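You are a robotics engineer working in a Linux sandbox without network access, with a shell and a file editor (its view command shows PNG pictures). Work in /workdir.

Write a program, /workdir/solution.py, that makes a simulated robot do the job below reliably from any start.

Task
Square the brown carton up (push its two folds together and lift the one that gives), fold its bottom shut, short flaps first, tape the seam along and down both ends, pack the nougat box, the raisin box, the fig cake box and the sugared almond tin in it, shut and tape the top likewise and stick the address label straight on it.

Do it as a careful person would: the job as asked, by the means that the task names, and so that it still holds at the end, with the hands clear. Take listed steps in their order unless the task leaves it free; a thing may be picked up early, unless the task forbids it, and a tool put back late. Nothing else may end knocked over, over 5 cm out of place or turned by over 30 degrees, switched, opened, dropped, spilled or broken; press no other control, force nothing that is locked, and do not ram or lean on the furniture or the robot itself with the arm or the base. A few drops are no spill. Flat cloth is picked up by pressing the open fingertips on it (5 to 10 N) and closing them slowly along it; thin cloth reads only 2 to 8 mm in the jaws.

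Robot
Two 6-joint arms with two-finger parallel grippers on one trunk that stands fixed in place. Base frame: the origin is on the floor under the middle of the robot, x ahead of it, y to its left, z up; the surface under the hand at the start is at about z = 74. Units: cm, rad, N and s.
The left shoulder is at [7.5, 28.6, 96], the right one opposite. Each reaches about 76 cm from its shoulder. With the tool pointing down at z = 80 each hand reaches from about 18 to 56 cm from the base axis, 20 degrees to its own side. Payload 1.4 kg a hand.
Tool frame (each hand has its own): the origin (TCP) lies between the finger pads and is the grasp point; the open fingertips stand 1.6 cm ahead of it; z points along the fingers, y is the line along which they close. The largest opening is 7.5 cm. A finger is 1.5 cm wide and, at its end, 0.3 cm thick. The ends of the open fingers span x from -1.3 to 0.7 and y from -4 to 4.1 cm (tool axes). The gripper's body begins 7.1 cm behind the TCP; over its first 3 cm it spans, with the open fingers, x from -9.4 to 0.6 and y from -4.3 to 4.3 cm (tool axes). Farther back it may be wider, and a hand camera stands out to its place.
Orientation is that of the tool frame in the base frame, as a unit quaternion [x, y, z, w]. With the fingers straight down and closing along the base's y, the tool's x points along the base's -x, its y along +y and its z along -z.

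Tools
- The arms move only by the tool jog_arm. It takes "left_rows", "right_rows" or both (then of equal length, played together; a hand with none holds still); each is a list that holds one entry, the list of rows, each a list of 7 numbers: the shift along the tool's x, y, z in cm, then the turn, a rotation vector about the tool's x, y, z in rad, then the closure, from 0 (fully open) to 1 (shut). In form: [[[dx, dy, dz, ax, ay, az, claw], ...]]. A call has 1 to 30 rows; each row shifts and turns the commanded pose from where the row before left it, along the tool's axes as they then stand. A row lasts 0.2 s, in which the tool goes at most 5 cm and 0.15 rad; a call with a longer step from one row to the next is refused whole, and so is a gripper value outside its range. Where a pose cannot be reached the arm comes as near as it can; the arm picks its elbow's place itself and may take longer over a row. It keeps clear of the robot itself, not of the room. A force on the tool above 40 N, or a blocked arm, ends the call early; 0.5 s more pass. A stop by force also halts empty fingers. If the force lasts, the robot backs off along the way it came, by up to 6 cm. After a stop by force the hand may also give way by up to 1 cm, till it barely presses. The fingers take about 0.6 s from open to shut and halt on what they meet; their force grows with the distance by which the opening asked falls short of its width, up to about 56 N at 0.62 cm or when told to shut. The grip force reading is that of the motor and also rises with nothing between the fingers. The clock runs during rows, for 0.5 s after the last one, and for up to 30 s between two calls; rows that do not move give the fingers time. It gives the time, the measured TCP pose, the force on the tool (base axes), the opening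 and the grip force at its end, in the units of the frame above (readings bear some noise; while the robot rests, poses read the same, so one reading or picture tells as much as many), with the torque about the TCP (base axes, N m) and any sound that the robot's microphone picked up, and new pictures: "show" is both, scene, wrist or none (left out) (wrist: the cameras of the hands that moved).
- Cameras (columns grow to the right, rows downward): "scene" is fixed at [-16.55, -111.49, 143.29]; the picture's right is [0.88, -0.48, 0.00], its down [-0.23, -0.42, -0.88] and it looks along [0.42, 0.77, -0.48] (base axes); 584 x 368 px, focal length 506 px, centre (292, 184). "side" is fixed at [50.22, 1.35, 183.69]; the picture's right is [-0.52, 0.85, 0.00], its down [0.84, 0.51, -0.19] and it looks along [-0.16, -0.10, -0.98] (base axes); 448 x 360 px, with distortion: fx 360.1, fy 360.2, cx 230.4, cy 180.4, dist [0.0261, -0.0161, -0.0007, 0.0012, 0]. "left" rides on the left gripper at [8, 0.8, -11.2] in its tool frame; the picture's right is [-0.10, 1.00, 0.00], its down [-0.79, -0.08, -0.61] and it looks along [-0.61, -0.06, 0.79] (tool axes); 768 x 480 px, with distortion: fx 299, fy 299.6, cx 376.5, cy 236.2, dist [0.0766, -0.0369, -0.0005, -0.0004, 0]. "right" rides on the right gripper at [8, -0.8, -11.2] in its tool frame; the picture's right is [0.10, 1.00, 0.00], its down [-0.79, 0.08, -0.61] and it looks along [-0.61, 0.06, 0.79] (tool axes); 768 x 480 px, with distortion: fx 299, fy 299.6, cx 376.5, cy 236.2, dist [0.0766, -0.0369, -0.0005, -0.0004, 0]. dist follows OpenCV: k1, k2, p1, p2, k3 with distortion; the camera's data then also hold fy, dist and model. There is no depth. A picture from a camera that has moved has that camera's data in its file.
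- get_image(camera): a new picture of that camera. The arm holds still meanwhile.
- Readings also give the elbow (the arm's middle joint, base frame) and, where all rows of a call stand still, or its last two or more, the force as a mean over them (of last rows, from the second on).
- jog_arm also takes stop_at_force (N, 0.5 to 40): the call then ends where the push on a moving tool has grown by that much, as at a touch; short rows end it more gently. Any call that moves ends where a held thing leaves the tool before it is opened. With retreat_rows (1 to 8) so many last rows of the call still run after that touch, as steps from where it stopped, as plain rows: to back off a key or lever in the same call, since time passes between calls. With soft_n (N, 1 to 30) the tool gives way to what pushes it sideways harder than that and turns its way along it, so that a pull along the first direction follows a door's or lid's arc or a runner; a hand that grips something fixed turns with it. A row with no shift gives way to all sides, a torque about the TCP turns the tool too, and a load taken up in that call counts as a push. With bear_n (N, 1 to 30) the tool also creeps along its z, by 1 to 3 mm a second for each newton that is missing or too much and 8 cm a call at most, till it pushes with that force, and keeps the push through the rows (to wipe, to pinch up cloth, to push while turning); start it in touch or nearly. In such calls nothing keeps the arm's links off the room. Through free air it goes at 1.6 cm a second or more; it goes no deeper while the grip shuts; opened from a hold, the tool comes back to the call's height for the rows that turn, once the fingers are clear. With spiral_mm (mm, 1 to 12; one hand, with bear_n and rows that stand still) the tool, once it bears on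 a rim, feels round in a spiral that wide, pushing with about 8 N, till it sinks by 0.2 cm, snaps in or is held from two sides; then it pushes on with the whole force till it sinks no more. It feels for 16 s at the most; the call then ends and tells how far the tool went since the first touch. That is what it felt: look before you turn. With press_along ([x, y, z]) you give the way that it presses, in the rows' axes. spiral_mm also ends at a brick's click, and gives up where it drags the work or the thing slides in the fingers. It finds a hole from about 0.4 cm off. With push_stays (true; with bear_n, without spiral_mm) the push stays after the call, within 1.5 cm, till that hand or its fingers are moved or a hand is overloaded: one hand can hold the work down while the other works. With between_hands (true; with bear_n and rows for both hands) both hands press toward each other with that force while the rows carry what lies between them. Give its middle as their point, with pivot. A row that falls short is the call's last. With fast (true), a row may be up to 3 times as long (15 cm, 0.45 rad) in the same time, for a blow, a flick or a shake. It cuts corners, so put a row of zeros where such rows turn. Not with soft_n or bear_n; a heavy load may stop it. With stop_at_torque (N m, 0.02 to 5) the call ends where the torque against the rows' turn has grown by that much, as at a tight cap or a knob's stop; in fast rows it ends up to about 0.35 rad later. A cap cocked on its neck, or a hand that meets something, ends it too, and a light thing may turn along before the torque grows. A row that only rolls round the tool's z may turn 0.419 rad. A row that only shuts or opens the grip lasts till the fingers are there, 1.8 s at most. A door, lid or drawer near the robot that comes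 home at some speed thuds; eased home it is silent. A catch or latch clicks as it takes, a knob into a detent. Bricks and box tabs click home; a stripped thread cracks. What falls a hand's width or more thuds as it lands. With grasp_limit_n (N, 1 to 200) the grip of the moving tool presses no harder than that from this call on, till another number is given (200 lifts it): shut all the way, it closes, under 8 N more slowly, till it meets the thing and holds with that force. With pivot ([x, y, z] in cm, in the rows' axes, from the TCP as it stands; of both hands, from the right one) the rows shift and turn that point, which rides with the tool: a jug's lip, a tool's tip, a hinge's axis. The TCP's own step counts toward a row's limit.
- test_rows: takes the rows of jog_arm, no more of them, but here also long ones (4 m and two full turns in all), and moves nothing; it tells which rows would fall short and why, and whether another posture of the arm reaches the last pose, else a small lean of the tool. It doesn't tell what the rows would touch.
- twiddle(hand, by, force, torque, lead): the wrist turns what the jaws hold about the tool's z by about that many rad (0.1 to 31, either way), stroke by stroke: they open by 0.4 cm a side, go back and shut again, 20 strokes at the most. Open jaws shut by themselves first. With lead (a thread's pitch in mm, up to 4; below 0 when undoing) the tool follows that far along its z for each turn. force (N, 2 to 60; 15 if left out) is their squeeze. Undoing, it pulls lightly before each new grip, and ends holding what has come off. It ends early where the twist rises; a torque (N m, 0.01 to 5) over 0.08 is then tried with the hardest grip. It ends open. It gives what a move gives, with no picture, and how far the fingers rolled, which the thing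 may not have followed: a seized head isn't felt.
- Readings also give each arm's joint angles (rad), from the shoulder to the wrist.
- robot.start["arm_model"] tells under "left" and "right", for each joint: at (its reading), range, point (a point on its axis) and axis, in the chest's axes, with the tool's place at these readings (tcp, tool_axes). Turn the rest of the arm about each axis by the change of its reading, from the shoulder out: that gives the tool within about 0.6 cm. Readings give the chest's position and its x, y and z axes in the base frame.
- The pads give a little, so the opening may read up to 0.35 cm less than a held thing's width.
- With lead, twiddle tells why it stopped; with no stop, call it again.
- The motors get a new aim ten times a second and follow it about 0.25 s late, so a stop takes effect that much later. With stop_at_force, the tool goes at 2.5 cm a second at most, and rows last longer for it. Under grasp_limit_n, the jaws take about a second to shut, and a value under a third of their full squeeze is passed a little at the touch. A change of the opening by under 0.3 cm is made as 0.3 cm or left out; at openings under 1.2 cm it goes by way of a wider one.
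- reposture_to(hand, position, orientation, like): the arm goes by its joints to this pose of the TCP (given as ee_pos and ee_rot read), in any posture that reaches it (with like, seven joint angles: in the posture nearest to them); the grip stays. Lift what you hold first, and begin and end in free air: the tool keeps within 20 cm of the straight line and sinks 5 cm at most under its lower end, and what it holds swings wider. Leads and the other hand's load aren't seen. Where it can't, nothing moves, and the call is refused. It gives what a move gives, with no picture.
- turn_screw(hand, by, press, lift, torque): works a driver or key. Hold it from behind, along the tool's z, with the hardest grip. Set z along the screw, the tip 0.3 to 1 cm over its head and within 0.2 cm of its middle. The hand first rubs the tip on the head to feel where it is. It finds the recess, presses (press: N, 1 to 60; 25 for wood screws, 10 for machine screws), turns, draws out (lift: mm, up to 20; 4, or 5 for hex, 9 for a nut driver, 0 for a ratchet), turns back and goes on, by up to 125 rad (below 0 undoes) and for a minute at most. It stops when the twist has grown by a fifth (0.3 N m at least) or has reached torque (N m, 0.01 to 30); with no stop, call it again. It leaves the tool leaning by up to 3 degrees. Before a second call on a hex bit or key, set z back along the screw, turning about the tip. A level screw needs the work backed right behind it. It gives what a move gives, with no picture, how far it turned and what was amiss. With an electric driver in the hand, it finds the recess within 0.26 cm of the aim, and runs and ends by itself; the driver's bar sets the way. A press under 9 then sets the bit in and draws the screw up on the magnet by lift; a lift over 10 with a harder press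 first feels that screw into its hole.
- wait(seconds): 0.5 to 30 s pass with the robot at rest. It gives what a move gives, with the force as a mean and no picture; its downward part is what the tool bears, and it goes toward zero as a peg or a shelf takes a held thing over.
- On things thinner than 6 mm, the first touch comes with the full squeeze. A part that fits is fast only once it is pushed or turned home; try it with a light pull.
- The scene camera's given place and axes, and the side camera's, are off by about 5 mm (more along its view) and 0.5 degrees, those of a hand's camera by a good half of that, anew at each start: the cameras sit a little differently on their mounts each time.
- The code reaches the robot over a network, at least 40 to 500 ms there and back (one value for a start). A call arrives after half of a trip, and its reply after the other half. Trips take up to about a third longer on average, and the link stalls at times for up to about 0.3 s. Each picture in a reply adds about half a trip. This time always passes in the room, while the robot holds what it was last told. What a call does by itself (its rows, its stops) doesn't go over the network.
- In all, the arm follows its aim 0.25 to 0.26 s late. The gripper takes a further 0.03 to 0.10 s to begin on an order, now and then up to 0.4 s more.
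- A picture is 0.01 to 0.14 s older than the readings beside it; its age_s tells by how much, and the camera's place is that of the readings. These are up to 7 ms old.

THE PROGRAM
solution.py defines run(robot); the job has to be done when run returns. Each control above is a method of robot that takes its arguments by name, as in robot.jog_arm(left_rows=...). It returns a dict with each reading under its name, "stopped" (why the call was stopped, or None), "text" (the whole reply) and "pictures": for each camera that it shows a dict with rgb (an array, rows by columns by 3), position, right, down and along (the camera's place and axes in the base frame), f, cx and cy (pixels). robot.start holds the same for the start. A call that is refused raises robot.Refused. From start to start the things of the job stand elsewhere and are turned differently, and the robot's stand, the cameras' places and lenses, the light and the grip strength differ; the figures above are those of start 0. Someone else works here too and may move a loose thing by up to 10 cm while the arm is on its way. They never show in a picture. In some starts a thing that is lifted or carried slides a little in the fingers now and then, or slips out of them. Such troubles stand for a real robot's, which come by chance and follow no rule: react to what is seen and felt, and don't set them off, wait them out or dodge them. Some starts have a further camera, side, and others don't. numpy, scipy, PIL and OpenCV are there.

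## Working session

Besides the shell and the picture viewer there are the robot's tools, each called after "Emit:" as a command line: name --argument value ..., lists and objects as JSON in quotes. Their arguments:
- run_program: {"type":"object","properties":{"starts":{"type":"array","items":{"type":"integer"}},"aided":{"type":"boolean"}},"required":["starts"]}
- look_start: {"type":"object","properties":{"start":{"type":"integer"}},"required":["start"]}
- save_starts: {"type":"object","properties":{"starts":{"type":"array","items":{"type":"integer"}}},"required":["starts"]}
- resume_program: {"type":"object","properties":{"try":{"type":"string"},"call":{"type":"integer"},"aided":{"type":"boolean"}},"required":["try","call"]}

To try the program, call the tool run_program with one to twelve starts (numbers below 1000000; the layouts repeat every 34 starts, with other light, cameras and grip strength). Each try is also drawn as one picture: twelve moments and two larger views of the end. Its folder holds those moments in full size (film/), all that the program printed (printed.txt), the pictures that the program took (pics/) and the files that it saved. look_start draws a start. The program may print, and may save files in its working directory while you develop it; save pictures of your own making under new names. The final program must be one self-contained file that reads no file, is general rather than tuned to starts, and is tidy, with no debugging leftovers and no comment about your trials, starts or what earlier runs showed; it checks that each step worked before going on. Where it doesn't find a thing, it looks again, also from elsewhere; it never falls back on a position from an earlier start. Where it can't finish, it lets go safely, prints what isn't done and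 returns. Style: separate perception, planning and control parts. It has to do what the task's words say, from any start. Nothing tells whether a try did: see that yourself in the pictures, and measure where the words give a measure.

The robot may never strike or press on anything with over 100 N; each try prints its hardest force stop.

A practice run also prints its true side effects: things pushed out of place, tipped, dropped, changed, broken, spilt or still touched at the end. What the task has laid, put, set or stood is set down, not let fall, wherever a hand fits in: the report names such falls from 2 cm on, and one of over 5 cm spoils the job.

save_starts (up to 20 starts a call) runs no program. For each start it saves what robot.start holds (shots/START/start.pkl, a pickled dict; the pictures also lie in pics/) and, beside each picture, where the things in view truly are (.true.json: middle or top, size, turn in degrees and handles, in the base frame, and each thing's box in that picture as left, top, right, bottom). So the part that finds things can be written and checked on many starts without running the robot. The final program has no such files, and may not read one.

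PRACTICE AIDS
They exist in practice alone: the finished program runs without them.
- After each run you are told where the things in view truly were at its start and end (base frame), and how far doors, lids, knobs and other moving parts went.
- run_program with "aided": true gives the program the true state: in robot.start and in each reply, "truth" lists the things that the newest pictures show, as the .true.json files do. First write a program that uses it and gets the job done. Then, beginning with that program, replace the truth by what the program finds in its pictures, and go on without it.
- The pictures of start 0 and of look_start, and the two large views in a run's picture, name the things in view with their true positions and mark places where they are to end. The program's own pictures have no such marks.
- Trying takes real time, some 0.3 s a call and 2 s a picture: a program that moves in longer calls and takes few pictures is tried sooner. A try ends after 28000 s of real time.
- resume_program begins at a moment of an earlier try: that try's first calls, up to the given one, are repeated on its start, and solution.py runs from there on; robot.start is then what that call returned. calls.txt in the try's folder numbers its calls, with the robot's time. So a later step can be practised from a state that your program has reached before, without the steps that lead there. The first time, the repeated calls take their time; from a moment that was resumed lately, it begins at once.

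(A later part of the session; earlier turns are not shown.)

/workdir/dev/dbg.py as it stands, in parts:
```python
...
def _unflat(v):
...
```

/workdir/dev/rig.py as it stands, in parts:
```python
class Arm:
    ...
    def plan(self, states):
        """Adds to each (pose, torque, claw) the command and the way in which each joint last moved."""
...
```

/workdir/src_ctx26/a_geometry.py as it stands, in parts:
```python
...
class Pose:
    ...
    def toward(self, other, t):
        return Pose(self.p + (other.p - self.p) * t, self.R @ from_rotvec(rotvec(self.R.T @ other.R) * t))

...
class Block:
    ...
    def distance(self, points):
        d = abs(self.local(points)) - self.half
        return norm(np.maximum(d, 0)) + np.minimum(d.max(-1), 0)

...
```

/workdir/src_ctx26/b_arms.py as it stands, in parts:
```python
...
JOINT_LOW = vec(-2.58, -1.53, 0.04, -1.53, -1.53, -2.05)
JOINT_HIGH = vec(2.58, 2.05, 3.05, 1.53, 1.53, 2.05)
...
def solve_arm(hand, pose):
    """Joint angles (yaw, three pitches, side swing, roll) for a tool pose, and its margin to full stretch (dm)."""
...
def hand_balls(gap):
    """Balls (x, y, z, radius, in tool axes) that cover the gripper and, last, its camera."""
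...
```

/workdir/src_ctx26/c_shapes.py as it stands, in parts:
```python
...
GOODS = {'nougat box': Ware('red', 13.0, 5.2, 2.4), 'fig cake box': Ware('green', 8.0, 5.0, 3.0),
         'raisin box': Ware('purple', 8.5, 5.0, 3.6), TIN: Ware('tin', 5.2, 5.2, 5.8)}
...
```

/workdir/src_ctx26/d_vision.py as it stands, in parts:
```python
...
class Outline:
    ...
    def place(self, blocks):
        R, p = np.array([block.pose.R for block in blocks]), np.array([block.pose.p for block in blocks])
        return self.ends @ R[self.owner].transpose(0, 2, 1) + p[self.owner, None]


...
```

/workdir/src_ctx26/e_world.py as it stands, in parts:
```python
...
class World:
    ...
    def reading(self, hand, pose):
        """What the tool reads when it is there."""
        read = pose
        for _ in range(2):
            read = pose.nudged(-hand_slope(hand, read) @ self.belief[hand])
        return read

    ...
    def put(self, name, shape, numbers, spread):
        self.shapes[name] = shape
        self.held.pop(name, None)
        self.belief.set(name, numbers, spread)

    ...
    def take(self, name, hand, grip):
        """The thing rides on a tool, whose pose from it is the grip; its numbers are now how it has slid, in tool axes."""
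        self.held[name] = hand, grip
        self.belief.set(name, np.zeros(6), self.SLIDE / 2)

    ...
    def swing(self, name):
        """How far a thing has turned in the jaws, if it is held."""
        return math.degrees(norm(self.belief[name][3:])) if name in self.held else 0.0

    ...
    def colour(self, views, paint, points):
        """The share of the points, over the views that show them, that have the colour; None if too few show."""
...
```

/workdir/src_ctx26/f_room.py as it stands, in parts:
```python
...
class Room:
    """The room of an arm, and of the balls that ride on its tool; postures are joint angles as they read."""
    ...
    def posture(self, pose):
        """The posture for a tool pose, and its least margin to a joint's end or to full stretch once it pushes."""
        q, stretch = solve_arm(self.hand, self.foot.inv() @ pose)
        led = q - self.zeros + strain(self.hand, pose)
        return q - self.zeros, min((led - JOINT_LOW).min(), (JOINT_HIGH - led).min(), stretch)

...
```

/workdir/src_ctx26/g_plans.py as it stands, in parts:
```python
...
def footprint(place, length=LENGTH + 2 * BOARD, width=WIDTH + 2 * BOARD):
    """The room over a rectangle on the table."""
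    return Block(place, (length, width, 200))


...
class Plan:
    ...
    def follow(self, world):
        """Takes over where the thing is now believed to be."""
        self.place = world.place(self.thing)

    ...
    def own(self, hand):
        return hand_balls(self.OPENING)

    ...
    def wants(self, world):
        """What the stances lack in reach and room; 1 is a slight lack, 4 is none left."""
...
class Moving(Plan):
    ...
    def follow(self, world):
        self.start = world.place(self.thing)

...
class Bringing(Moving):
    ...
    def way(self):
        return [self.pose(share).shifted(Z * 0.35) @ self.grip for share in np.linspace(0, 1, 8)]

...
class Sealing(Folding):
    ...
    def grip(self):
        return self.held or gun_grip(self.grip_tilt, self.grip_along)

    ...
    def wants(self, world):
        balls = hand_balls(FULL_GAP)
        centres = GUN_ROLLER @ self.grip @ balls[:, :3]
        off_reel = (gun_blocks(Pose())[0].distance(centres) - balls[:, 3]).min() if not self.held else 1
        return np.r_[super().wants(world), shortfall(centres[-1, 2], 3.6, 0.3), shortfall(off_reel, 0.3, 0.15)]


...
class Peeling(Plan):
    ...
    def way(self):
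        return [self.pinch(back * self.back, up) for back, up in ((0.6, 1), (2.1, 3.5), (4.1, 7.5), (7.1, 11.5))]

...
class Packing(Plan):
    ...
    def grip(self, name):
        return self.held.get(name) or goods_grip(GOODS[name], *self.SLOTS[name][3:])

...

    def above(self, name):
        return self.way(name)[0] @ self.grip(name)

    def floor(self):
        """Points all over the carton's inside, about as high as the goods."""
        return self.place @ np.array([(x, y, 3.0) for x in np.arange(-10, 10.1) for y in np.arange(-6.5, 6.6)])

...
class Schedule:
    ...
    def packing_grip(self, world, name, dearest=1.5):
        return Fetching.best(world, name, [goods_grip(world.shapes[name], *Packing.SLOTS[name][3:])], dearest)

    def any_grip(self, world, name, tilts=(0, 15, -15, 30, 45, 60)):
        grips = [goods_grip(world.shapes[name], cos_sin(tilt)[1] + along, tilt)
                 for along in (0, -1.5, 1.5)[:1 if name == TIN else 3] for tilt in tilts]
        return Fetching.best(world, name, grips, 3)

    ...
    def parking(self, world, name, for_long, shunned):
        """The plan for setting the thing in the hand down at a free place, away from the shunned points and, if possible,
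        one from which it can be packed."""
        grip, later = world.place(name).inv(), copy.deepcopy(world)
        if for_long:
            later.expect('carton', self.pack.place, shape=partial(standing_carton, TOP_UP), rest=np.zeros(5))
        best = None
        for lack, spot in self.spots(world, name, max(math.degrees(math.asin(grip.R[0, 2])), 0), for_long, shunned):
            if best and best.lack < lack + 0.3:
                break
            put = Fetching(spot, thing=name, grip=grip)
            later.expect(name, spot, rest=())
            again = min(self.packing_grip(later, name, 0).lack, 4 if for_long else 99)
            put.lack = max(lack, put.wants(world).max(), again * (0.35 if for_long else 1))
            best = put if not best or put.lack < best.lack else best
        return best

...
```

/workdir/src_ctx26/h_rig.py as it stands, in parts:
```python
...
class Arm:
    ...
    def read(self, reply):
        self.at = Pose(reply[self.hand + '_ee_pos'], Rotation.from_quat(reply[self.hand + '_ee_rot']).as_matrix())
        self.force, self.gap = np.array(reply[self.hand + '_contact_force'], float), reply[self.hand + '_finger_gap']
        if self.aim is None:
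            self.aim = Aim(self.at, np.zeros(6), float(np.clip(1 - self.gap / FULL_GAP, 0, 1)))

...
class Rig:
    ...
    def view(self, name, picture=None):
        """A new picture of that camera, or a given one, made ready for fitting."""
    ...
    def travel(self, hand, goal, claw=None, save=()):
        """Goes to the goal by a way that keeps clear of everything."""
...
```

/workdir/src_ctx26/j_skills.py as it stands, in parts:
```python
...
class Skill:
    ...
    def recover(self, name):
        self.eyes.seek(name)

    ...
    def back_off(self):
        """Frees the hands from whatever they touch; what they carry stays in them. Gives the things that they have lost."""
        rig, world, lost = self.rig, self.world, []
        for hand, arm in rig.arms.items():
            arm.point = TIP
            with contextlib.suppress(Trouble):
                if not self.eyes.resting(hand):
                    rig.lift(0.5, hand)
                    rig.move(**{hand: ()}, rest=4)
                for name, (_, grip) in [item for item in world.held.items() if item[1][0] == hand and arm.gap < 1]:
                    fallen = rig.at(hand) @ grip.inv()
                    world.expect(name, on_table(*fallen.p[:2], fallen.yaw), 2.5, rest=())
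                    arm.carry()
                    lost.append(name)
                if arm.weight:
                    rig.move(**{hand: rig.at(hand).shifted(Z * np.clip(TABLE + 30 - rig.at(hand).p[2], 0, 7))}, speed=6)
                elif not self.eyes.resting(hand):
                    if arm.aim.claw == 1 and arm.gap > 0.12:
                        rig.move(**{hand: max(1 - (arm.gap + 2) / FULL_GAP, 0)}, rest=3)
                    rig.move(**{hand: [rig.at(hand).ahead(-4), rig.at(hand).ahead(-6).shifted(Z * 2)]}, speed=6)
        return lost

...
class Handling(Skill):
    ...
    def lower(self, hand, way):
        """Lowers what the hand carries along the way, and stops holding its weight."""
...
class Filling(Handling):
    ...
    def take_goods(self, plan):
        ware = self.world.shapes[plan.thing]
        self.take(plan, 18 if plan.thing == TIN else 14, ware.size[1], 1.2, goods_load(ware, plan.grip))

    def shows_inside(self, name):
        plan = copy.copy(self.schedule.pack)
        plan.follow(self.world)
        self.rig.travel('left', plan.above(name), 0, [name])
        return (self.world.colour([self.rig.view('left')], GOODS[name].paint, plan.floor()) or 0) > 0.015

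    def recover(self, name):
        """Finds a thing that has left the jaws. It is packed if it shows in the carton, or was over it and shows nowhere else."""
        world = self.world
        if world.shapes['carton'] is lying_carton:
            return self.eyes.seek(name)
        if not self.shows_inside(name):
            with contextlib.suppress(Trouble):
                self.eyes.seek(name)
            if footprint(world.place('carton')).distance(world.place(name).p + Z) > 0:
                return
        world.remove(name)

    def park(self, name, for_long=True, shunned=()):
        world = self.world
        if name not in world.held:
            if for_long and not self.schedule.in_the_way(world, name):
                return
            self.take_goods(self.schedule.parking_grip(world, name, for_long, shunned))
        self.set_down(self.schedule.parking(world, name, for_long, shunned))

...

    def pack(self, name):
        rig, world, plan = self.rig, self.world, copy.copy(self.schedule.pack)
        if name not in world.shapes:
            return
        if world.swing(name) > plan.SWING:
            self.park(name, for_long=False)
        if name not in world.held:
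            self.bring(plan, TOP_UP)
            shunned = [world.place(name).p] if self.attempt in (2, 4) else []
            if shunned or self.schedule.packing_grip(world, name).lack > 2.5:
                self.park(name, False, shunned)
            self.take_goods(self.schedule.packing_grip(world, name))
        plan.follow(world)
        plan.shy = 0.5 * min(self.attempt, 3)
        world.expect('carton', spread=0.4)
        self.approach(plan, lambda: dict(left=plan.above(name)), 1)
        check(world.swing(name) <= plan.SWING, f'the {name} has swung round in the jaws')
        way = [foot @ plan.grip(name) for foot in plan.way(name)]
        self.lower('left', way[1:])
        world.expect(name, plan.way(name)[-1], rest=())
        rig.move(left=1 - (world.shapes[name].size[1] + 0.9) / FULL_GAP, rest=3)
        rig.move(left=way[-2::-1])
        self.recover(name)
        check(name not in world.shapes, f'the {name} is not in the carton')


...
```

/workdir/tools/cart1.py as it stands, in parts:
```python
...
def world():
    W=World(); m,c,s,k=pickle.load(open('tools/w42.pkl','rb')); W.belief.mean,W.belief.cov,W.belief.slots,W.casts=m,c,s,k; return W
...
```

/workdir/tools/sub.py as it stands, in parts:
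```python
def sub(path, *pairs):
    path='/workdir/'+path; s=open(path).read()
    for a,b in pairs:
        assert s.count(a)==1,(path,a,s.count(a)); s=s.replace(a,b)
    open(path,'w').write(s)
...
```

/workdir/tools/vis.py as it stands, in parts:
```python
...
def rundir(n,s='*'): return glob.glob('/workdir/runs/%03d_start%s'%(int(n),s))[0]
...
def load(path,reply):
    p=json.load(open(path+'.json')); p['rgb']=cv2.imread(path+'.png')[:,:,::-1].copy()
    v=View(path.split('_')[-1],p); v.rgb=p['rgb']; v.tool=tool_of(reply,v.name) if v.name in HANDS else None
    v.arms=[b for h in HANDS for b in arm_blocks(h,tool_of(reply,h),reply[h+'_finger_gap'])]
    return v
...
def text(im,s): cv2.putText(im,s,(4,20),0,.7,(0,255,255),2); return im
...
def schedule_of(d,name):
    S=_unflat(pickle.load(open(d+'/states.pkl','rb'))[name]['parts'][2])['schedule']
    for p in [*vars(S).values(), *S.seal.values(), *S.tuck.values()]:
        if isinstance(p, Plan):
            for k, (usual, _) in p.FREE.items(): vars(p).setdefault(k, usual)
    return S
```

```bash
cd /workdir; cat > /tmp/q1.py <<'E'
exec(open('/workdir/tools/vis.py').read())
np.set_printoptions(precision=2,suppress=True,linewidth=200)
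def Wof(d,c): return _unflat(pickle.load(open(d+'/fit%d.pkl'%c,'rb')))[0]
def marg(W,pose):
    end,st=solve_arm('left',W.reading('left',pose)); m=np.r_[st,np.minimum(end-JOINT_LOW,JOINT_HIGH-end)]; return '%.2f@%d/%.2f'%(m.min(),m.argmin(),Room(W,'left',hand_balls(3)).posture(pose)[1])
d=rundir(125,218); sch=schedule_of(d,'14')
for c in (560,566,595):
    W=Wof(d,c); name='nougat box'; print(c,W.place(name).p,W.place(name).yaw,W.place('carton').p)
    p=sch.packing_grip(W,name); print('  packing',p.lack,p.cost,marg(W,p.hover),marg(W,p.pose))
    for tilts in ((0, 15, -15, 30, 45, 60), (45, 60), (15, 30), (0,)):
        p=sch.any_grip(W,name,tilts); later=copy.deepcopy(W); later.take(name,'left',p.grip); put=sch.parking(later,name,False,[])
        print('  ',tilts,'take %.1f'%p.lack,'tilt %.0f'%math.degrees(math.asin(p.grip.R[0,2])),marg(W,p.hover),'put %.1f'%put.lack,put.place.p[:2],round(put.place.yaw))
d=rundir(125,222); sch=schedule_of(d,'17'); W=Wof(d,640); plan=copy.copy(sch.pack); print(plan.place.p,plan.place.yaw,plan.lack); plan.follow(W)
for name in plan.SLOTS: print(name,[marg(W,f@plan.grip(name)) for f in plan.way(name)])
E
python3 /tmp/q1.py
```

```text
560 [62. 34. 74.] 29.999999999999996 [45.7   0.36 74.  ]
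  packing 91.83113282450415 1.4 -0.29@6/-0.30 -0.31@6/-0.31
   (0, 15, -15, 30, 45, 60) take 0.0 tilt 30 0.61@0/0.59 put 81.1 [54. 25.] 30
   (45, 60) take 0.0 tilt 45 1.14@5/1.14 put 99.0 [64. 30.] 0
   (15, 30) take 0.0 tilt 30 0.61@0/0.59 put 81.1 [54. 25.] 30
   (0,) take 71.9 tilt 0 -0.23@6/-0.23 put 3.1 [50. 21.] 60
566 [62. 34. 74.] 29.999999999999996 [45.59  0.44 74.  ]
  packing 91.98864066120315 1.4 -0.30@6/-0.30 -0.31@6/-0.31
   (0, 15, -15, 30, 45, 60) take 0.0 tilt 30 0.60@0/0.59 put 81.3 [54. 25.] 30
   (45, 60) take 0.0 tilt 45 1.14@5/1.14 put 99.0 [62. 30.] 0
   (15, 30) take 0.0 tilt 30 0.60@0/0.59 put 81.3 [54. 25.] 30
   (0,) take 72.1 tilt 0 -0.23@6/-0.23 put 3.1 [50. 21.] 60
595 [55. 23. 74.] 29.999999999999996 [45.49  0.37 74.  ]
  packing 27.653476133643537 1.4 -0.03@6/-0.03 -0.05@6/-0.05
   (0, 15, -15, 30, 45, 60) take 0.0 tilt 15 0.53@0/0.52 put 1.2 [56. 29.] 60
   (45, 60) take 1.6 tilt 45 1.09@3/1.09 put 99.0 [64. 30.] 0
   (15, 30) take 0.0 tilt 15 0.53@0/0.52 put 1.2 [56. 29.] 60
   (0,) take 1.0 tilt 0 0.17@0/0.17 put 4.8 [47. 18.] 30
[45.66  0.52 74.  ] 68.05440998097731 0.30446261897611276
nougat box ['0.31@6/0.31', '0.31@6/0.31', '0.31@6/0.31', '0.31@6/0.31', '0.32@6/0.32', '0.32@6/0.32']
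fig cake box ['0.31@6/0.31', '0.31@6/0.31', '0.31@6/0.31', '0.31@6/0.31', '0.30@6/0.30', '0.30@6/0.30']
raisin box ['0.09@0/0.08', '0.24@0/0.23', '0.16@0/0.15', '0.13@0/0.12', '0.41@4/0.40', '0.45@0/0.44']
sugared almond tin ['-0.00@4/-0.00', '0.19@4/0.19', '0.15@0/0.14', '0.27@0/0.26', '0.23@0/0.22', '0.28@0/0.26']
```

```bash
cd /workdir; cat > /tmp/e12.py <<'E'
exec(open('/workdir/tools/sub.py').read())
sub('src/g_plans.py',
("""    def above(self, name):
        return self.way(name)[0] @ self.grip(name)
""","""    def above(self, world, name):
        \"\"\"The hand's pose over the flaps, as high as the arm reaches with ease.\"\"\"
        high, low = (foot @ self.grip(name) for foot in self.way(name)[:2])
        poses = [high.toward(low, share) for share in (0, 0.4, 0.8)]
        return next((pose for pose in poses if Room(world, 'left', self.own('left')).posture(pose)[1] > 0.06), poses[-1])
"""),
("""            again = min(self.packing_grip(later, name, 0).lack, 4 if for_long else 99)
            put.lack = max(lack, put.wants(world).max(), again * (0.35 if for_long else 1))
""","""            again = self.packing_grip(later, name, 0).lack
            put.lack = max(lack, put.wants(world).max(), min(0.35 * again, 1.4) if for_long else min(again, 4 + again / 100))
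"""))
sub('src/j_skills.py',
("""        self.rig.travel('left', plan.above(name), 0, [name])
        return (self.world.colour([self.rig.view('left')], GOODS[name].paint, plan.floor()) or 0) > 0.015
""","""        with contextlib.suppress(Trouble):
            self.rig.travel('left', plan.above(self.world, name), 0, [name])
        return (self.world.colour([self.rig.view('left')], GOODS[name].paint, plan.floor()) or 0) > 0.015

    def thought_inside(self, name):
        return name not in self.world.held and footprint(self.world.place('carton')).distance(self.world.place(name).p + Z) <= 0
"""),
("""            if footprint(world.place('carton')).distance(world.place(name).p + Z) > 0:
                return
""","""            if not self.thought_inside(name):
                return
"""),
("""        if name not in world.shapes:
            return
        if world.swing(name)""","""        if name in world.shapes and self.thought_inside(name):
            self.recover(name)
        if name not in world.shapes:
            return
        if world.swing(name)"""),
("""            shunned = [world.place(name).p] if self.attempt in (2, 4) else []
            if shunned or self.schedule.packing_grip(world, name).lack > 2.5:
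                self.park(name, False, shunned)
            self.take_goods(self.schedule.packing_grip(world, name))
""","""            self.fetch(name)
"""),
("""    def pack(self, name):
""","""    def fetch(self, name):
        \"\"\"Takes a thing with the grip for packing; first sets it down elsewhere if that grip has no room, or has failed twice.\"\"\"
        if self.attempt in (2, 4):
            self.park(name, False, [self.world.place(name).p])
        for enough in (2.5, 4.0):
            if self.schedule.packing_grip(self.world, name).lack > enough:
                self.park(name, False)
        self.take_goods(self.schedule.packing_grip(self.world, name))

    def pack(self, name):
"""),
("lambda: dict(left=plan.above(name))","lambda: dict(left=plan.above(world, name))"),
("""        way = [foot @ plan.grip(name) for foot in plan.way(name)]
        self.lower('left', way[1:])
""","""        way = [plan.above(world, name)] + [foot @ plan.grip(name) for foot in plan.way(name)[1:]]
        self.lower('left', way[1:])
"""))
E
python3 /tmp/e12.py; python3 tools/build.py final; sed -n '/^class Filling/,/^class Taping/p' src/j_skills.py; sed -n '/^class World/,$p' src/e_world.py
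```

```text
2962 lines
class Filling(Handling):
    """Moves the goods out of the way, and later into the carton."""

    def take_goods(self, plan):
        ware = self.world.shapes[plan.thing]
        self.take(plan, 18 if plan.thing == TIN else 14, ware.size[1], 1.2, goods_load(ware, plan.grip))

    def shows_inside(self, name):
        plan = copy.copy(self.schedule.pack)
        plan.follow(self.world)
        with contextlib.suppress(Trouble):
            self.rig.travel('left', plan.above(self.world, name), 0, [name])
        return (self.world.colour([self.rig.view('left')], GOODS[name].paint, plan.floor()) or 0) > 0.015

    def thought_inside(self, name):
        return name not in self.world.held and footprint(self.world.place('carton')).distance(self.world.place(name).p + Z) <= 0

    def recover(self, name):
        """Finds a thing that has left the jaws. It is packed if it shows in the carton, or was over it and shows nowhere else."""
        world = self.world
        if world.shapes['carton'] is lying_carton:
            return self.eyes.seek(name)
        if not self.shows_inside(name):
            with contextlib.suppress(Trouble):
                self.eyes.seek(name)
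            if not self.thought_inside(name):
                return
        world.remove(name)

    def park(self, name, for_long=True, shunned=()):
        world = self.world
        if name not in world.held:
            if for_long and not self.schedule.in_the_way(world, name):
                return
            self.take_goods(self.schedule.parking_grip(world, name, for_long, shunned))
        self.set_down(self.schedule.parking(world, name, for_long, shunned))

    def clear(self):
        """Parks the goods that are in the way, those first that are easiest to take."""
        waiting = set(GOODS)
        while names := [name for name in sorted(waiting) if self.schedule.in_the_way(self.world, name)]:
            name = min(names, key=lambda name: self.schedule.any_grip(self.world, name).lack)
            self.insist(self.park, name)
            waiting.remove(name)

    def fetch(self, name):
        """Takes a thing with the grip for packing; first sets it down elsewhere if that grip has no room, or has failed twice."""
        if self.attempt in (2, 4):
            self.park(name, False, [self.world.place(name).p])
        for enough in (2.5, 4.0):
            if self.schedule.packing_grip(self.world, name).lack > enough:
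                self.park(name, False)
        self.take_goods(self.schedule.packing_grip(self.world, name))

    def pack(self, name):
        rig, world, plan = self.rig, self.world, copy.copy(self.schedule.pack)
        if name in world.shapes and self.thought_inside(name):
            self.recover(name)
        if name not in world.shapes:
            return
        if world.swing(name) > plan.SWING:
            self.park(name, for_long=False)
        if name not in world.held:
            self.bring(plan, TOP_UP)
            self.fetch(name)
        plan.follow(world)
        plan.shy = 0.5 * min(self.attempt, 3)
        world.expect('carton', spread=0.4)
        self.approach(plan, lambda: dict(left=plan.above(world, name)), 1)
        check(world.swing(name) <= plan.SWING, f'the {name} has swung round in the jaws')
        way = [plan.above(world, name)] + [foot @ plan.grip(name) for foot in plan.way(name)[1:]]
        self.lower('left', way[1:])
        world.expect(name, plan.way(name)[-1], rest=())
        rig.move(left=1 - (world.shapes[name].size[1] + 0.9) / FULL_GAP, rest=3)
        rig.move(left=way[-2::-1])
        self.recover(name)
        check(name not in world.shapes, f'the {name} is not in the carton')


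class Taping(Handling):
class World:
    """The things on the table, each a shape with some unknown numbers (x, y and yaw first), and the robot's flaws."""
    WOBBLE = vec(0.2, 0.2, 0.2, 0.007, 0.007, 0.007)
    SLIDE = vec(0.5, 0.08, 0.5, 0.012, 0.06, 0.012)

    def __init__(self):
        self.belief, self.shapes, self.held, self.casts = Belief(), {}, {}, {}
        self.floor = TABLE + FEEDER_HEIGHT + 1
        for name in ('scene', 'side'):
            self.belief.set(name, np.zeros(6), [0.6] * 3 + [0.009] * 3)
        for hand, side in zip(HANDS, (1, -1)):
            self.belief.set(hand + ' camera', np.zeros(6), [0.25] * 3 + [0.005] * 3)
            self.belief.set(hand, np.zeros(11), (0.015, 0.015, 0.015, 0.05, 0.04, 0.05, 0.012, 0.012, 1.3, 1.3, 1.3))
            for x, y, tilt in ((35, 25, 0), (45, 0, 30)):
                rows = self.belief.rows(hand, hand_slope(hand, Pose((x, y * side, 85), down(-20 * side, tilt)))[:3])
                before, noise = rows @ self.belief.cov @ rows.T, 0.7 ** 2 * np.eye(3)
                self.belief.revise(rows, before, np.zeros(3), before @ np.linalg.solve(before + noise, noise))

    def tool(self, hand, read):
        """Where the tool is when it reads so."""
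        return read.nudged(hand_slope(hand, read) @ self.belief[hand])

    def reading(self, hand, pose):
        """What the tool reads when it is there."""
        read = pose
        for _ in range(2):
            read = pose.nudged(-hand_slope(hand, read) @ self.belief[hand])
        return read

    def camera(self, view):
        """The camera's pose, the rows that give its shift and turn from the flaws, and its spread beyond that."""
        if view.name not in HANDS:
            return view.pose.nudged(self.belief[view.name]), self.belief.rows(view.name), self.WOBBLE / 8
        hand, tool = view.name, self.tool(view.name, view.tool)
        pose = tool @ (view.tool.inv() @ view.pose).nudged(self.belief[hand + ' camera'])
        carry = np.eye(6)
        carry[:3, 3:] = np.cross(np.eye(3), pose.p - tool.p).T
        rows = self.belief.rows(hand, carry @ hand_slope(hand, view.tool))
        return pose, rows + self.belief.rows(hand + ' camera', np.kron(np.eye(2), tool.R)), self.WOBBLE

    def put(self, name, shape, numbers, spread):
        self.shapes[name] = shape
        self.held.pop(name, None)
        self.belief.set(name, numbers, spread)

    def expect(self, name, place=None, spread=0.6, shape=None, rest=None):
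        """The thing has come to about that place, or may have shifted; it may have another shape and further numbers."""
        place = place or self.place(name)
        shape, rest = shape or self.shapes[name], self.rest(name) if rest is None else rest
        turn = 1.0 if name in GOODS and shape.round else 3 * spread
        self.put(name, shape, (*place.p[:2], place.yaw, *rest), (spread, spread, turn, *np.full(len(rest), 3.0)))

    def bent(self, flaps, spread=10.0):
        """The standing carton's flaps (number: angle) have been bent."""
        for flap, angle in flaps.items():
            at = self.belief.slots['carton'][4 + flap]
            self.belief.mean[at], self.belief.cov[at, at] = angle, self.belief.cov[at, at] + spread ** 2

    def guess(self, name):
        """The arguments of expect that bring the thing back, loosely, to what is now believed of it."""
        return self.place(name), 1.5, self.shapes[name], self.rest(name).copy()

    def tumbled(self, name):
        """Guesses for a thing that may have fallen over."""
        place, spread, shape, rest = self.guess(name)
        return [(place, spread, lying, rest) for lying in ((shape, shape.tipped()) if name in GOODS else (shape,))]

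    def take(self, name, hand, grip):
        """The thing rides on a tool, whose pose from it is the grip; its numbers are now how it has slid, in tool axes."""
        self.held[name] = hand, grip
        self.belief.set(name, np.zeros(6), self.SLIDE / 2)

    def remove(self, name):
        self.shapes.pop(name, None)
        self.held.pop(name, None)

    def place(self, name, numbers=None):
        """The thing's pose on the table or, if it is held, from the tool."""
        numbers = self.belief[name] if numbers is None else numbers
        return Pose().nudged(numbers) @ self.held[name][1].inv() if name in self.held else on_table(*numbers[:3])

    def swing(self, name):
        """How far a thing has turned in the jaws, if it is held."""
        return math.degrees(norm(self.belief[name][3:])) if name in self.held else 0.0

    def rest(self, name, numbers=None):
        """The thing's numbers beyond its place: for the carton its shear and, if it stands, its flaps' angles."""
        return (self.belief[name] if numbers is None else numbers)[6 if name in self.held else 3:]

    def blocks_of(self, name, numbers=None):
        return self.shapes[name](self.place(name, numbers), *self.rest(name, numbers))

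    def blocks(self, *save):
        """The blocks of all that stands on the table, save the named things."""
        return [block for name in self.shapes if name not in (*save, *self.held, 'table') for block in self.blocks_of(name)]

    def balance(self, view):
        """Takes the camera's colour cast from what the view shows of the table."""
        cast = self.casts.get(view.name, np.zeros(3))
        points = np.stack(np.meshgrid(np.arange(30, 70, 1.5), np.arange(-60, 42, 1.5), TABLE), -1).reshape(-1, 3)
        uv = view.project(points, self.camera(view)[0])
        tints = pick(view.tint, uv[view.inside(uv) & ~view.hidden(uv, 999)]) - TABLE_TINT
        for width in (0.2, 0.08):
            bare = (abs((tints - cast)[:, :2].sum(1)) < width) & (tints[:, 2] > -0.5)
            if bare.sum() > 150:
                cast = np.median(tints[bare], 0)
        view.cast = self.casts[view.name] = cast

    def fit(self, views, names):
        """Fits the named things and the cameras to the views; gives the fit, which learn() takes over."""
        poses, camera_rows, wobbles = zip(*map(self.camera, views))
        cuts = np.cumsum([len(self.belief[name]) for name in names] + [6] * len(views))
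        rows = np.vstack([self.belief.rows(name) for name in names] + list(camera_rows))
        mean = np.concatenate([self.belief[name] for name in names] + [np.zeros(6 * len(views))])
        cov = rows @ self.belief.cov @ rows.T + np.diag(np.concatenate([np.full(cuts[len(names) - 1], 0.002), *wobbles]) ** 2)
        rest = [Block(b.pose, 2 * b.half, None, b.form) for b in self.blocks(*names)]
        mounts = {v.name: (i, poses[i].inv() @ self.tool(v.name, v.tool)) for i, v in enumerate(views) if v.name in HANDS}
        built = {}

        def scene(numbers):
            groups = np.split(numbers, cuts[:-1])
            cameras, blocks = [p.nudged(v) for p, v in zip(poses, groups[len(names):])], []
            for name, group in zip(names, groups):
                key = (name, *group)
                if key not in built:
                    built[key] = self.blocks_of(name, group)
                if name in self.held:
                    i, mount = mounts[self.held[name][0]]
                    blocks += [block.moved(cameras[i] @ mount) for block in built[key]]
                else:
                    blocks += built[key]
            return blocks + rest, cameras

        fit = Fit(views, scene, mean, cov)
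        fit.owners = np.array([name for name in names for _ in self.blocks_of(name)])
        fit.numbers = dict(zip(names, np.split(fit.mean, cuts)))
        fit.revision = rows, cov, fit.mean - mean, fit.cov
        return fit

    def learn(self, fit):
        self.belief.revise(*fit.revision)

    def spare(self, points):
        """How far the points lie within the table's near and left edges."""
        return ((self.place('table').inv() @ points)[..., :2] * (1, -1)).min(-1)

    def places(self, name):
        """The places, a centimetre apart, where the thing may be."""
        grid = np.stack(np.meshgrid(np.arange(14.0, 92), np.arange(-85.0, 70), TABLE + 1), -1).reshape(-1, 3)
        if name == 'table':
            return grid[(grid[:, 0] < 45) & (grid[:, 1] > 20), :2]
        if 'table' in self.shapes:
            grid = grid[self.spare(grid) > 0]
        for block in self.blocks(name):
            grid = grid[block.distance(grid) > 1]
        return grid[:, :2]

    def search(self, views, name, likeness, yaws):
        """The places (x, y, yaw) all over the table at which the colours best suit the likeness."""
        return search(views, [self.camera(view)[0] for view in views], likeness(on_table(0, 0)), self.places(name), yaws)

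    def elsewhere(self, views, name, guesses):
        """Rounds of guesses that differ from these in their place: the same, wherever the colours suit, and all round."""
        shifted = lambda shift: [(place.shifted(shift), 2.0, shape, rest) for place, _, shape, rest in guesses]
        yield shifted(0)
        found = []
        for place, _, shape, rest in {guess[2]: guess for guess in guesses if name in LOOKS}.values():
            sought = ((partial(hull, shape, rest), place.yaw + np.arange(-60, 61, 10)) if name == 'carton' else
                      (shape.likeness, shape.yaws) if name in GOODS else LOOKS[name][1:3])
            found += [(on_table(*numbers), 2.0, shape, rest) for numbers in self.search(views, name, *sought)]
        yield found
        for reach, count in ((4.5, 5), (9, 9)):
            yield from (shifted(reach * vec(*cos_sin(way), 0)) for way in np.arange(count) * 360 / count)

    def update(self, views, name, guesses=()):
        """Fits a thing as expected, or as in one of the guesses (arguments of expect), and elsewhere if it does not
        show well so; what the hands that look hold is fitted with it. Gives the fit if the thing shows."""
        held = [thing for thing, (hand, _) in self.held.items() if hand in [view.name for view in views]]
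        for thing in held:
            self.belief.loosen(thing, self.SLIDE)
        before, tries = (self.belief, self.shapes[name]), []
        rounds = itertools.chain([guesses or [None]], self.elsewhere(views, name, guesses or self.tumbled(name)))
        for later, batch in enumerate(rounds):
            for guess in batch:
                self.belief, self.shapes[name] = copy.deepcopy(before[0]), before[1]
                if guess:
                    self.expect(name, *guess)
                if later:
                    self.belief.loosen(name, np.r_[0, 0, 0, np.full(len(self.rest(name)), 6)])
                fit = self.fit(views, [name, *held])
                amount, share = fit.support(name)
                tries.append((amount * share * (1 if later else 1.15), share, fit, self.belief, self.shapes[name]))
            _, share, fit, self.belief, self.shapes[name] = max(tries, key=lambda tried: tried[0])
            if share > (0.6 if later < 2 else 0.5):
                break
        if not fit.shows(name):
            self.belief, self.shapes[name] = before
            return None
        self.learn(fit)
        for thing in held:
            if not fit.shows(thing):
                self.refit_held(views, thing, fit.support(thing)[0])
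        return fit

    def refit_held(self, views, name, amount):
        """Tries whether more of a held thing shows if it has swung far round in the jaws."""
        before, tries = self.belief, []
        for swing in (-0.9, -0.6, -0.3, 0.3, 0.6, 0.9):
            self.belief = copy.deepcopy(before)
            self.belief.set(name, np.r_[Z * 0.5, Y * swing], 1.5 * self.SLIDE)
            tries.append((self.fit(views, [name]), self.belief))
        fit, self.belief = max(tries, key=lambda tried: np.prod(tried[0].support(name)))
        if fit.shows(name) and fit.support(name)[0] > 1.3 * amount:
            self.learn(fit)
        else:
            self.belief = before

    def colour(self, views, paint, points):
        """The share of the points, over the views that show them, that have the colour; None if too few show."""
        shares = []
        for view in views:
            pose = self.camera(view)[0]
            uv = view.project(points, pose)
            distance = norm(points - pose.p)
            clear = np.min([block.entry(pose.p, points) for block in self.blocks()], 0) > 1 - 0.6 / distance
            shares += list(pick(view.paint(paint), uv)[view.inside(uv) & ~view.hidden(uv, distance) & clear])
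        return float(np.mean(shares)) if len(shares) > len(points) / 5 else None

    def find(self, views, name):
        """Looks for a thing all over the table; True if it is there."""
        shape, likeness, yaws, twins = LOOKS[name]
        spread = (1.5, 1.5, 1.0 if len(yaws) == 1 else 6.0)
        tries = []
        for numbers in self.search(views, name, likeness, yaws):
            for twin in twins:
                self.put(name, shape, numbers + (0, 0, twin), spread)
                tries.append((self.fit(views, [name]), numbers + (0, 0, twin)))
        tries = [(fit, numbers) for fit, numbers in tries if fit.shows(name)]
        self.shapes.pop(name, None)
        if tries:
            fit, numbers = max(tries, key=lambda tried: tried[0].score * tried[0].support(name)[1])
            self.put(name, shape, numbers, spread)
            self.learn(fit)
        return bool(tries)


def hull(shape, rest, foot):
    """The box round the carton in one of its shapes."""
    points = rim(shape(Pose(), *rest))
    return [Block(foot @ Pose((points.min(0) + points.max(0)) / 2), np.ptp(points, axis=0), 'brown')]


# For each thing: its shape, the likeness that is searched for, the yaws to try, and turns that leave the likeness alike.
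LOOKS = {
    'carton': (lying_carton, partial(hull, lying_carton, ()), range(-90, 90, 6), (0, 180)),
    'table': (table_blocks, table_blocks, [0], [0]),
    'gun': (gun_blocks, gun_blocks, range(-180, 180, 10), [0]),
    'poster': (poster_blocks, poster_blocks, range(-24, 25, 6), [0]),
    'feeder': (feeder_blocks, feeder_blocks, range(-60, 61, 12), [0]),
    **{name: (ware, ware.likeness, ware.yaws, [0]) for name, ware in GOODS.items()},
}
```

```bash
cd /workdir; python3 - <<'E'
from PIL import Image, ImageDraw
import glob
ims=[]
for s in range(212,224):
    f=sorted(glob.glob('runs/125_start%d/film/11_*.png'%s))[0]; im=Image.open(f).convert('RGB'); w,h=im.size
    im=im.crop((int(w*.15),int(h*.2),int(w*.95),int(h*.95))).resize((420,248)); ImageDraw.Draw(im).text((4,4),str(s),fill=(255,255,0)); ims.append(im)
S=Image.new('RGB',(420*3,248*4))
for i,im in enumerate(ims): S.paste(im,(420*(i%3),248*(i//3)))
S.save('view/b.png'); print(w,h)
E
grep -h "colour" runs/125_start*/trace.txt | awk '{print $3,$4}' | tr '\n' ';' | cut -c1-1500
```

```text
640 400
red 0.25;green 0.18;purple 0.07;tin 0.01;white 0.11;red 0.23;green 0.17;purple 0.05;tin 0.02;white 0.11;red 0.25;green 0.18;purple 0.06;tin 0.01;white 0.21;red 0.25;green 0.17;purple 0.09;tin 0.02;white 0.13;red 0.24;green 0.20;purple 0.06;tin 0.02;white 0.15;red 0.28;green 0.19;purple 0.06;tin 0.01;white 0.16;red 0.00;red 0.25;green 0.17;purple 0.01;tin 0.01;white 0.15;red 0.25;green 0.18;purple 0.06;tin 0.03;white 0.06;red 0.25;green 0.18;purple 0.05;tin 0.02;white 0.12;red 0.26;green 0.19;purple 0.00;purple 0.02;tin 0.02;white 0.12;red 0.26;green 0.18;purple 0.04;red 0.25;green 0.18;purple 0.07;tin 0.02;white 0.19;
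```

View /workdir/view/b.png

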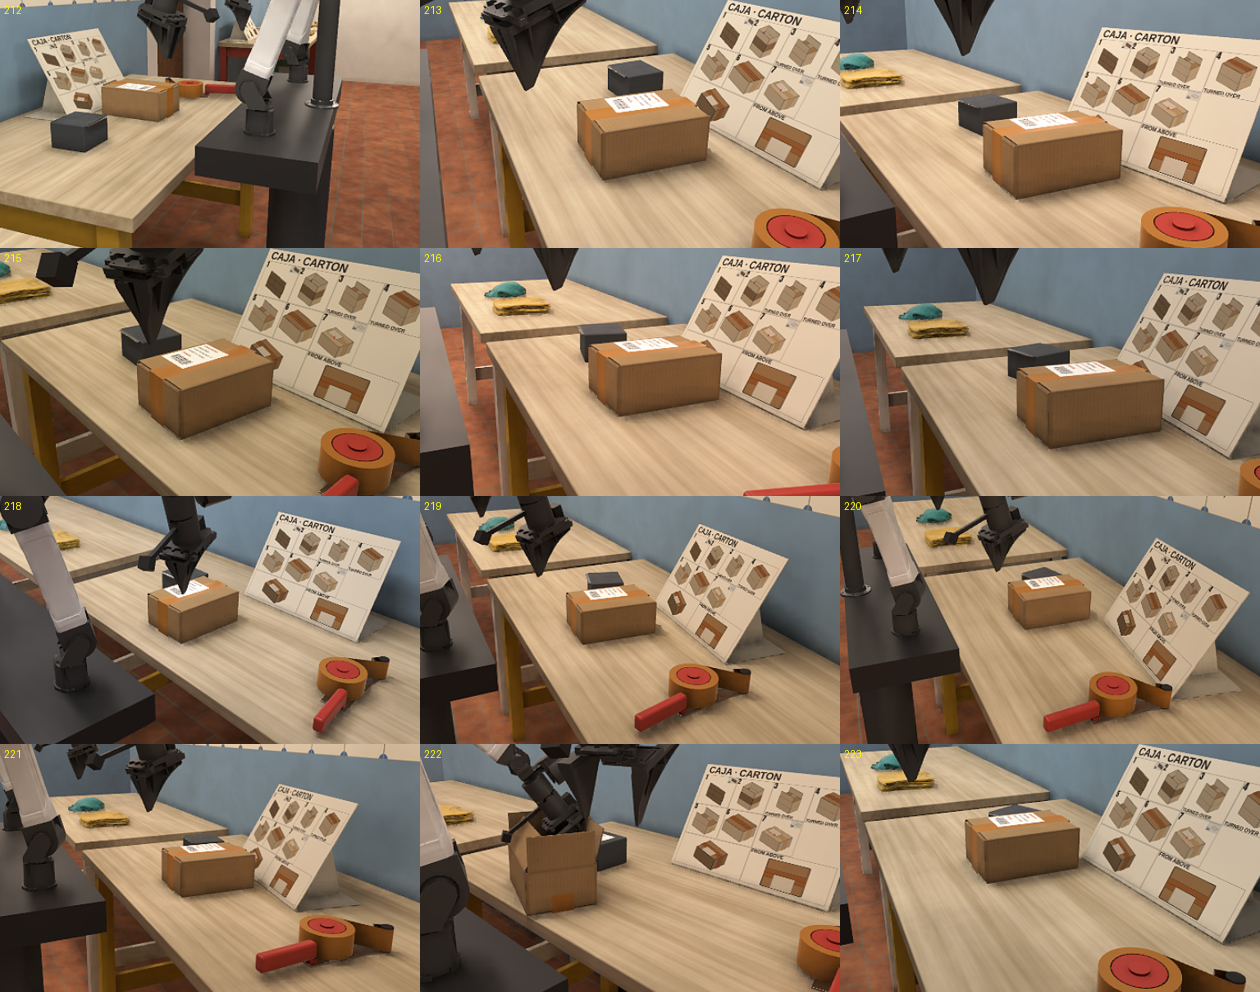

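```bash
cd /workdir; sed -n '/pack the raisin/,/crease/p' runs/125_start221/trace.txt | cut -c1-170 | head -24; echo; sed -n '/pack the raisin/,/crease/p' runs/125_start218/trace.txt | cut -c1-170 | head -20; for s in 212 213 214 215 216 217 218 219 220 221 223; do grep "colour tin" runs/125_start$s/trace.txt | cut -d' ' -f1 | tr -d '#' | xargs echo $s; done
```

```text
#612 >> pack the raisin box
#616 see raisin box lss [36 27 0] -> [36.1 27.1 0.1] 30 0.87 0s
#628 !! stopped in row 8 (left hand): the held thing left the tool; the commanded pose is now the measured one approach:2303 pack:2694 insist:2246
#628 TROUBLE stopped in row 8 (left hand): the held thing left the tool; the commanded pose is now the measured one approach:2303 pack:2694 insist:2246 
#628 RETRY after None
#632 !! left row 1 (row 1: joint 4 at its end (1 is at the shoulder); short by 2.1 cm and 0.07 rad) seek:2198 insist:2251 run:3110
#632 TROUBLE a hand fell short of its goal seek:2198 insist:2251 run:3110 
#638 see carton lrss [42.4 -2.3 55.8 -0 0.6 -0.5 3.5 0.5] -> [42.2 -2.4 56 -0.4 -0.2 -1.1 5.6 0.7] 140 0.77 0s
#641 colour purple 0.00
#647 see raisin box lrss [44.6 23.3 -49.3] -> [46.6 24.3 -52.4] 29 0.76 0s
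#651 see raisin box lss [46.6 24.3 -52.4] -> [46.6 24.4 -53.7] 24 0.94 0s
#672 see raisin box lss [36 30 0] -> [36.1 30 -0.2] 31 0.84 0s
#686 see carton lss [42.2 -2.4 56 -0.4 -0.2 -1.1 5.6 0.7] -> [42 -2.5 56.1 -0.1 -2.3 -0.5 6.5 0.3] 82 0.73 raisin box [0.2 0 -0.2 0 0.1 0.1] 21 0.88 0s
#699 colour purple 0.02
#699 == mark 17 sim 1109 real 1171
#699 >> pack the sugared almond tin
#704 see sugared almond tin lss [49.8 14.7 0 ] -> [49.6 14.8 0 ] 19 0.84 0s
#716 see carton lss [42 -2.5 56.1 -0.1 -2.3 -0.5 6.5 0.2] -> [42 -2.6 56.5 0.2 -3 -0.6 7.2 1.6] 80 0.73 sugared almond tin [0 -0 -0.3 0 0.2 0 ] 14 0.77 0s
#728 colour tin 0.02
#728 == mark 18 sim 1160 real 1212
#728 >> crease one short top flap

#731 >> pack the raisin box
#735 see raisin box lss [41 25 0] -> [40.7 24.9 -0.3] 27 0.83 0s
#747 see carton lss [45.8 0.5 67 -0.1 -1 2.6 1.5 -1.2] -> [45.7 0.5 67 0.2 1.6 2.4 1.9 -1.3] 70 0.75 raisin box [-0 -0 -0.3 0 -1.5 0.1] 17 0.86 0s
#762 colour purple 0.01
#768 see raisin box lrss [45.9 5.5 -113 ] -> NONE 0s
#774 see raisin box lrss [45.9 5.5 -113 ] -> [46.4 4.6 -112 ] 7 0.82 0s
#774 == mark 17 sim 1298 real 1369
#774 >> pack the sugared almond tin
#779 see sugared almond tin lss [39 36 0] -> [38.4 35.6 0 ] 18 0.79 0s
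#791 see carton lss [45.7 0.5 67 0.1 1.6 2.4 1.9 -1.3] -> [45.6 0.5 67.7 -0 1.4 0.6 1.4 -0.2] 67 0.77 sugared almond tin [0.2 0 -0.3 0 -1.1 0 ] 14 0.75 0s
#803 colour tin 0.01
#809 see sugared almond tin lrss [51.5 4.8 -112.3] -> NONE 0s
#815 see sugared almond tin lrss [51.5 4.8 -112.3] -> [51.3 4.8 -112.3] 10 0.75 0s
#815 == mark 18 sim 1356 real 1418
#815 >> crease one short top flap
212 591
213 645
214 631
215 662
216 698
217 741
218 803
219 805
220 681
221 728
223 694
```

```bash
cd /workdir; python3 - <<'E'
from PIL import Image, ImageDraw
import glob,re
ims=[]
for s in (212,213,214,215,216,217,218,219,220,221,223):
    t=open('runs/125_start%d/trace.txt'%s).read(); c=int(re.findall(r'#(\d+) colour tin',t)[-1])
    f='runs/125_start%d/c%03d_left.png'%(s,c)
    im=Image.open(f).convert('RGB').crop((160,60,660,440)).resize((320,243)); im=im.point(lambda v:min(255,int(v*1.5))); ImageDraw.Draw(im).text((4,4),str(s),fill=(255,255,0)); ims.append(im)
S=Image.new('RGB',(320*4,243*3))
for i,im in enumerate(ims): S.paste(im,(320*(i%4),243*(i//4)))
S.save('view/b.png')
E
sed -n '/square the carton/,/stand it bottom/p' runs/125_start219/trace.txt | cut -c1-170 | head -40;  sed -n '/bend one long top/,/tape the top/p' runs/125_start220/trace.txt | cut -c1-170 | head -40
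```

```text
#74 >> square the carton up
#80 see carton lrss [52.5 -30.5 26.4] -> [52.5 -30.5 26.1] 93 0.77 0s
#95 see carton lrss [49.7 -22.4 -17.9] -> [50.3 -23.4 -16.9] 121 0.80 0s
#102 see carton lrss [50.3 -23.4 -16.9] -> [50.3 -23.4 -17.1] 148 0.82 0s
#157 see carton lrss [50.3 -23.4 -17.1 70 ] -> [51 -23.6 -18.6 88.4] 141 0.81 0s
#160 TROUBLE the flat carton has not opened raise_wall:2408 square:2367 insist:2246 
#160 RETRY after None
#172 see carton lrss [51 -23.6 -18.6 88.4] -> [51 -23.7 -18.8 88.6] 198 0.82 0s
#178 see carton lrss [51 -23.7 -18.8] -> [50.9 -23.7 -18.7] 149 0.82 0s
#238 see carton lrss [50.9 -23.7 -18.7 70 ] -> [51.9 -23.9 -19.2 88.4] 138 0.82 0s
#239 TROUBLE the flat carton has not opened raise_wall:2408 square:2367 insist:2246 
#239 RETRY after None
#251 see carton lrss [51.9 -23.9 -19.2 88.4] -> [51.9 -23.9 -19.3 88.9] 200 0.83 0s
#257 see carton lrss [51.9 -23.9 -19.3] -> [51.8 -24 -19.4] 144 0.81 0s
#320 see carton lrss [51.8 -24 -19.4 70 ] -> [52.3 -24.2 -21.1 71.4] 114 0.71 0s
#336 see carton lrss [52.3 -24.2 -21.1 71.4] -> [52.7 -23.9 -20.7 0.9] 142 0.80 1s
#337 == mark 3 sim 563 real 593
#337 >> stand it bottom up
#751 >> bend one long top flap in
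#756 see carton rss [35.8 0.5 70 0.8 65.7 0.3 62.9 2.8] -> [35.8 0.6 70.2 1.2 64.9 -1.8 61.5 2.6] 92 0.76 0s
#766 see carton rss [36.5 0.4 71.6 1.2 64.9 3 61.5 2.6] -> [36.3 0.4 72.1 0.6 63.5 3 61.8 2.6] 73 0.72 0s
#771 see carton lrss [36.3 0.4 72.1 0.6 63.5 3 61.8 2.6] -> [36.3 0.4 72.2 0.4 62.7 3.5 61.7 2.6] 92 0.73 0s
#787 see carton rss [36.3 0.4 72.2 0.4 86 37 86 2.6] -> [36.1 0.4 71.3 -0 81.5 34.1 86.1 3 ] 88 0.75 0s
#787 == mark 22 sim 1227 real 1363
#787 >> bend the other long top flap in
#792 see carton rss [36.1 0.4 71.3 -0 81.5 34.1 86.1 3 ] -> [36 0.3 71.4 0.1 80.5 37.3 86.7 1.9] 105 0.82 0s
#803 see carton rss [39.3 -14.2 39.9 0.1 80.5 37.3 86.7 3 ] -> [38.5 -13.9 41 0.5 83.5 34.4 86 0.8] 98 0.86 0s
#809 see carton rss [45.8 -12.8 -3.2 0.5 83.5 34.4 86 0.8] -> [43.9 -12.4 9.6 0.6 85.5 35.7 87.2 9.1] 87 0.86 0s
#809 TROUBLE the carton does not follow the hand carry:2542 take_long:2526 turn_and_bend:2587 
#809 RETRY after None
#819 see carton lrss [43.9 -12.4 9.6 0.6 85.5 35.7 87.2 9.1] -> [43.5 -12.1 7.5 1.1 82.8 34.8 85.2 2 ] 142 0.85 1s
#823 see carton rss [43.5 -12.1 7.5 1.1 82.8 34.8 85.2 2 ] -> [43.5 -12.1 7.4 1.2 82.5 35.2 84.1 1.5] 98 0.89 0s
#838 see carton rss [45.8 -12.8 -3.2 1.2 82.5 35.2 84.1 1.5] -> [45.3 -12.9 -1.8 0.8 81.7 35.2 85.2 1.9] 108 0.89 0s
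#850 see carton rss [45.8 -12.8 -3.2 0.8 81.7 35.2 85.2 3 ] -> [45.6 -12.7 -2.1 0.8 85 35.2 86.1 3.9] 97 0.90 0s
#860 see carton rss [45.6 -12.7 -2.1 0.8 86 35.2 86 37 ] -> [45.3 -12.2 0.7 0 83.6 34.2 83.8 36.1] 101 0.90 0s
#860 == mark 23 sim 1317 real 1480
#860 >> fold the long top flaps
#866 see carton lrss [45.3 -12.2 0.7 0 83.6 34.2 83.8 36.1] -> [45.3 -12.2 0.6 0.2 83.4 33.4 83.7 36.2] 107 0.84 0s
#886 see carton lrss [45.8 -12.8 -3.2 0.2 83.4 51 83.7 51 ] -> [45.4 -12.3 0.4 -0 83.7 49.3 83.8 50.8] 104 0.85 0s
#886 TROUBLE the carton has left its place fold_longs:2596 insist:2246 run:3110 
#886 RETRY after None
#898 see carton lrss [45.4 -12.3 0.4 -0 83.7 49.3 83.8 50.8] -> [45.4 -12.3 0.3 0.2 83.7 50 83.6 52.1] 139 0.90 0s
#902 see carton rss [45.4 -12.3 0.3 0.2 83.7 50 83.6 52.1] -> [45.3 -12.3 0.3 0.4 84.7 50.2 85.8 50.8] 104 0.83 0s
#912 see carton rss [45.8 -12.8 -3.2 0.4 84.7 50.2 85.8 3 ] -> [45.5 -12.7 -2.3 -0 86.9 47.8 85.5 4 ] 94 0.90 0s
#922 see carton rss [45.5 -12.7 -2.3 -0 86 47.8 86 37 ] -> [45.5 -12.6 -1 -0.4 84 48.4 74.6 31.5] 107 0.89 0s
#928 see carton lrss [45.5 -12.6 -1 -0.4 84 48.4 74.6 31.5] -> [45.5 -12.7 -1.3 -0.5 83.9 48.1 74.4 31.6] 108 0.84 0s
#945 see carton lrss [45.8 -12.8 -3.2 -0.5 83.9 51 74.4 51 ] -> [45.5 -12.7 -1.1 -0.3 84.2 50.6 73.8 50.3] 105 0.82 0s
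#945 == mark 24 sim 1428 real 1597
#945 >> tape the top
```

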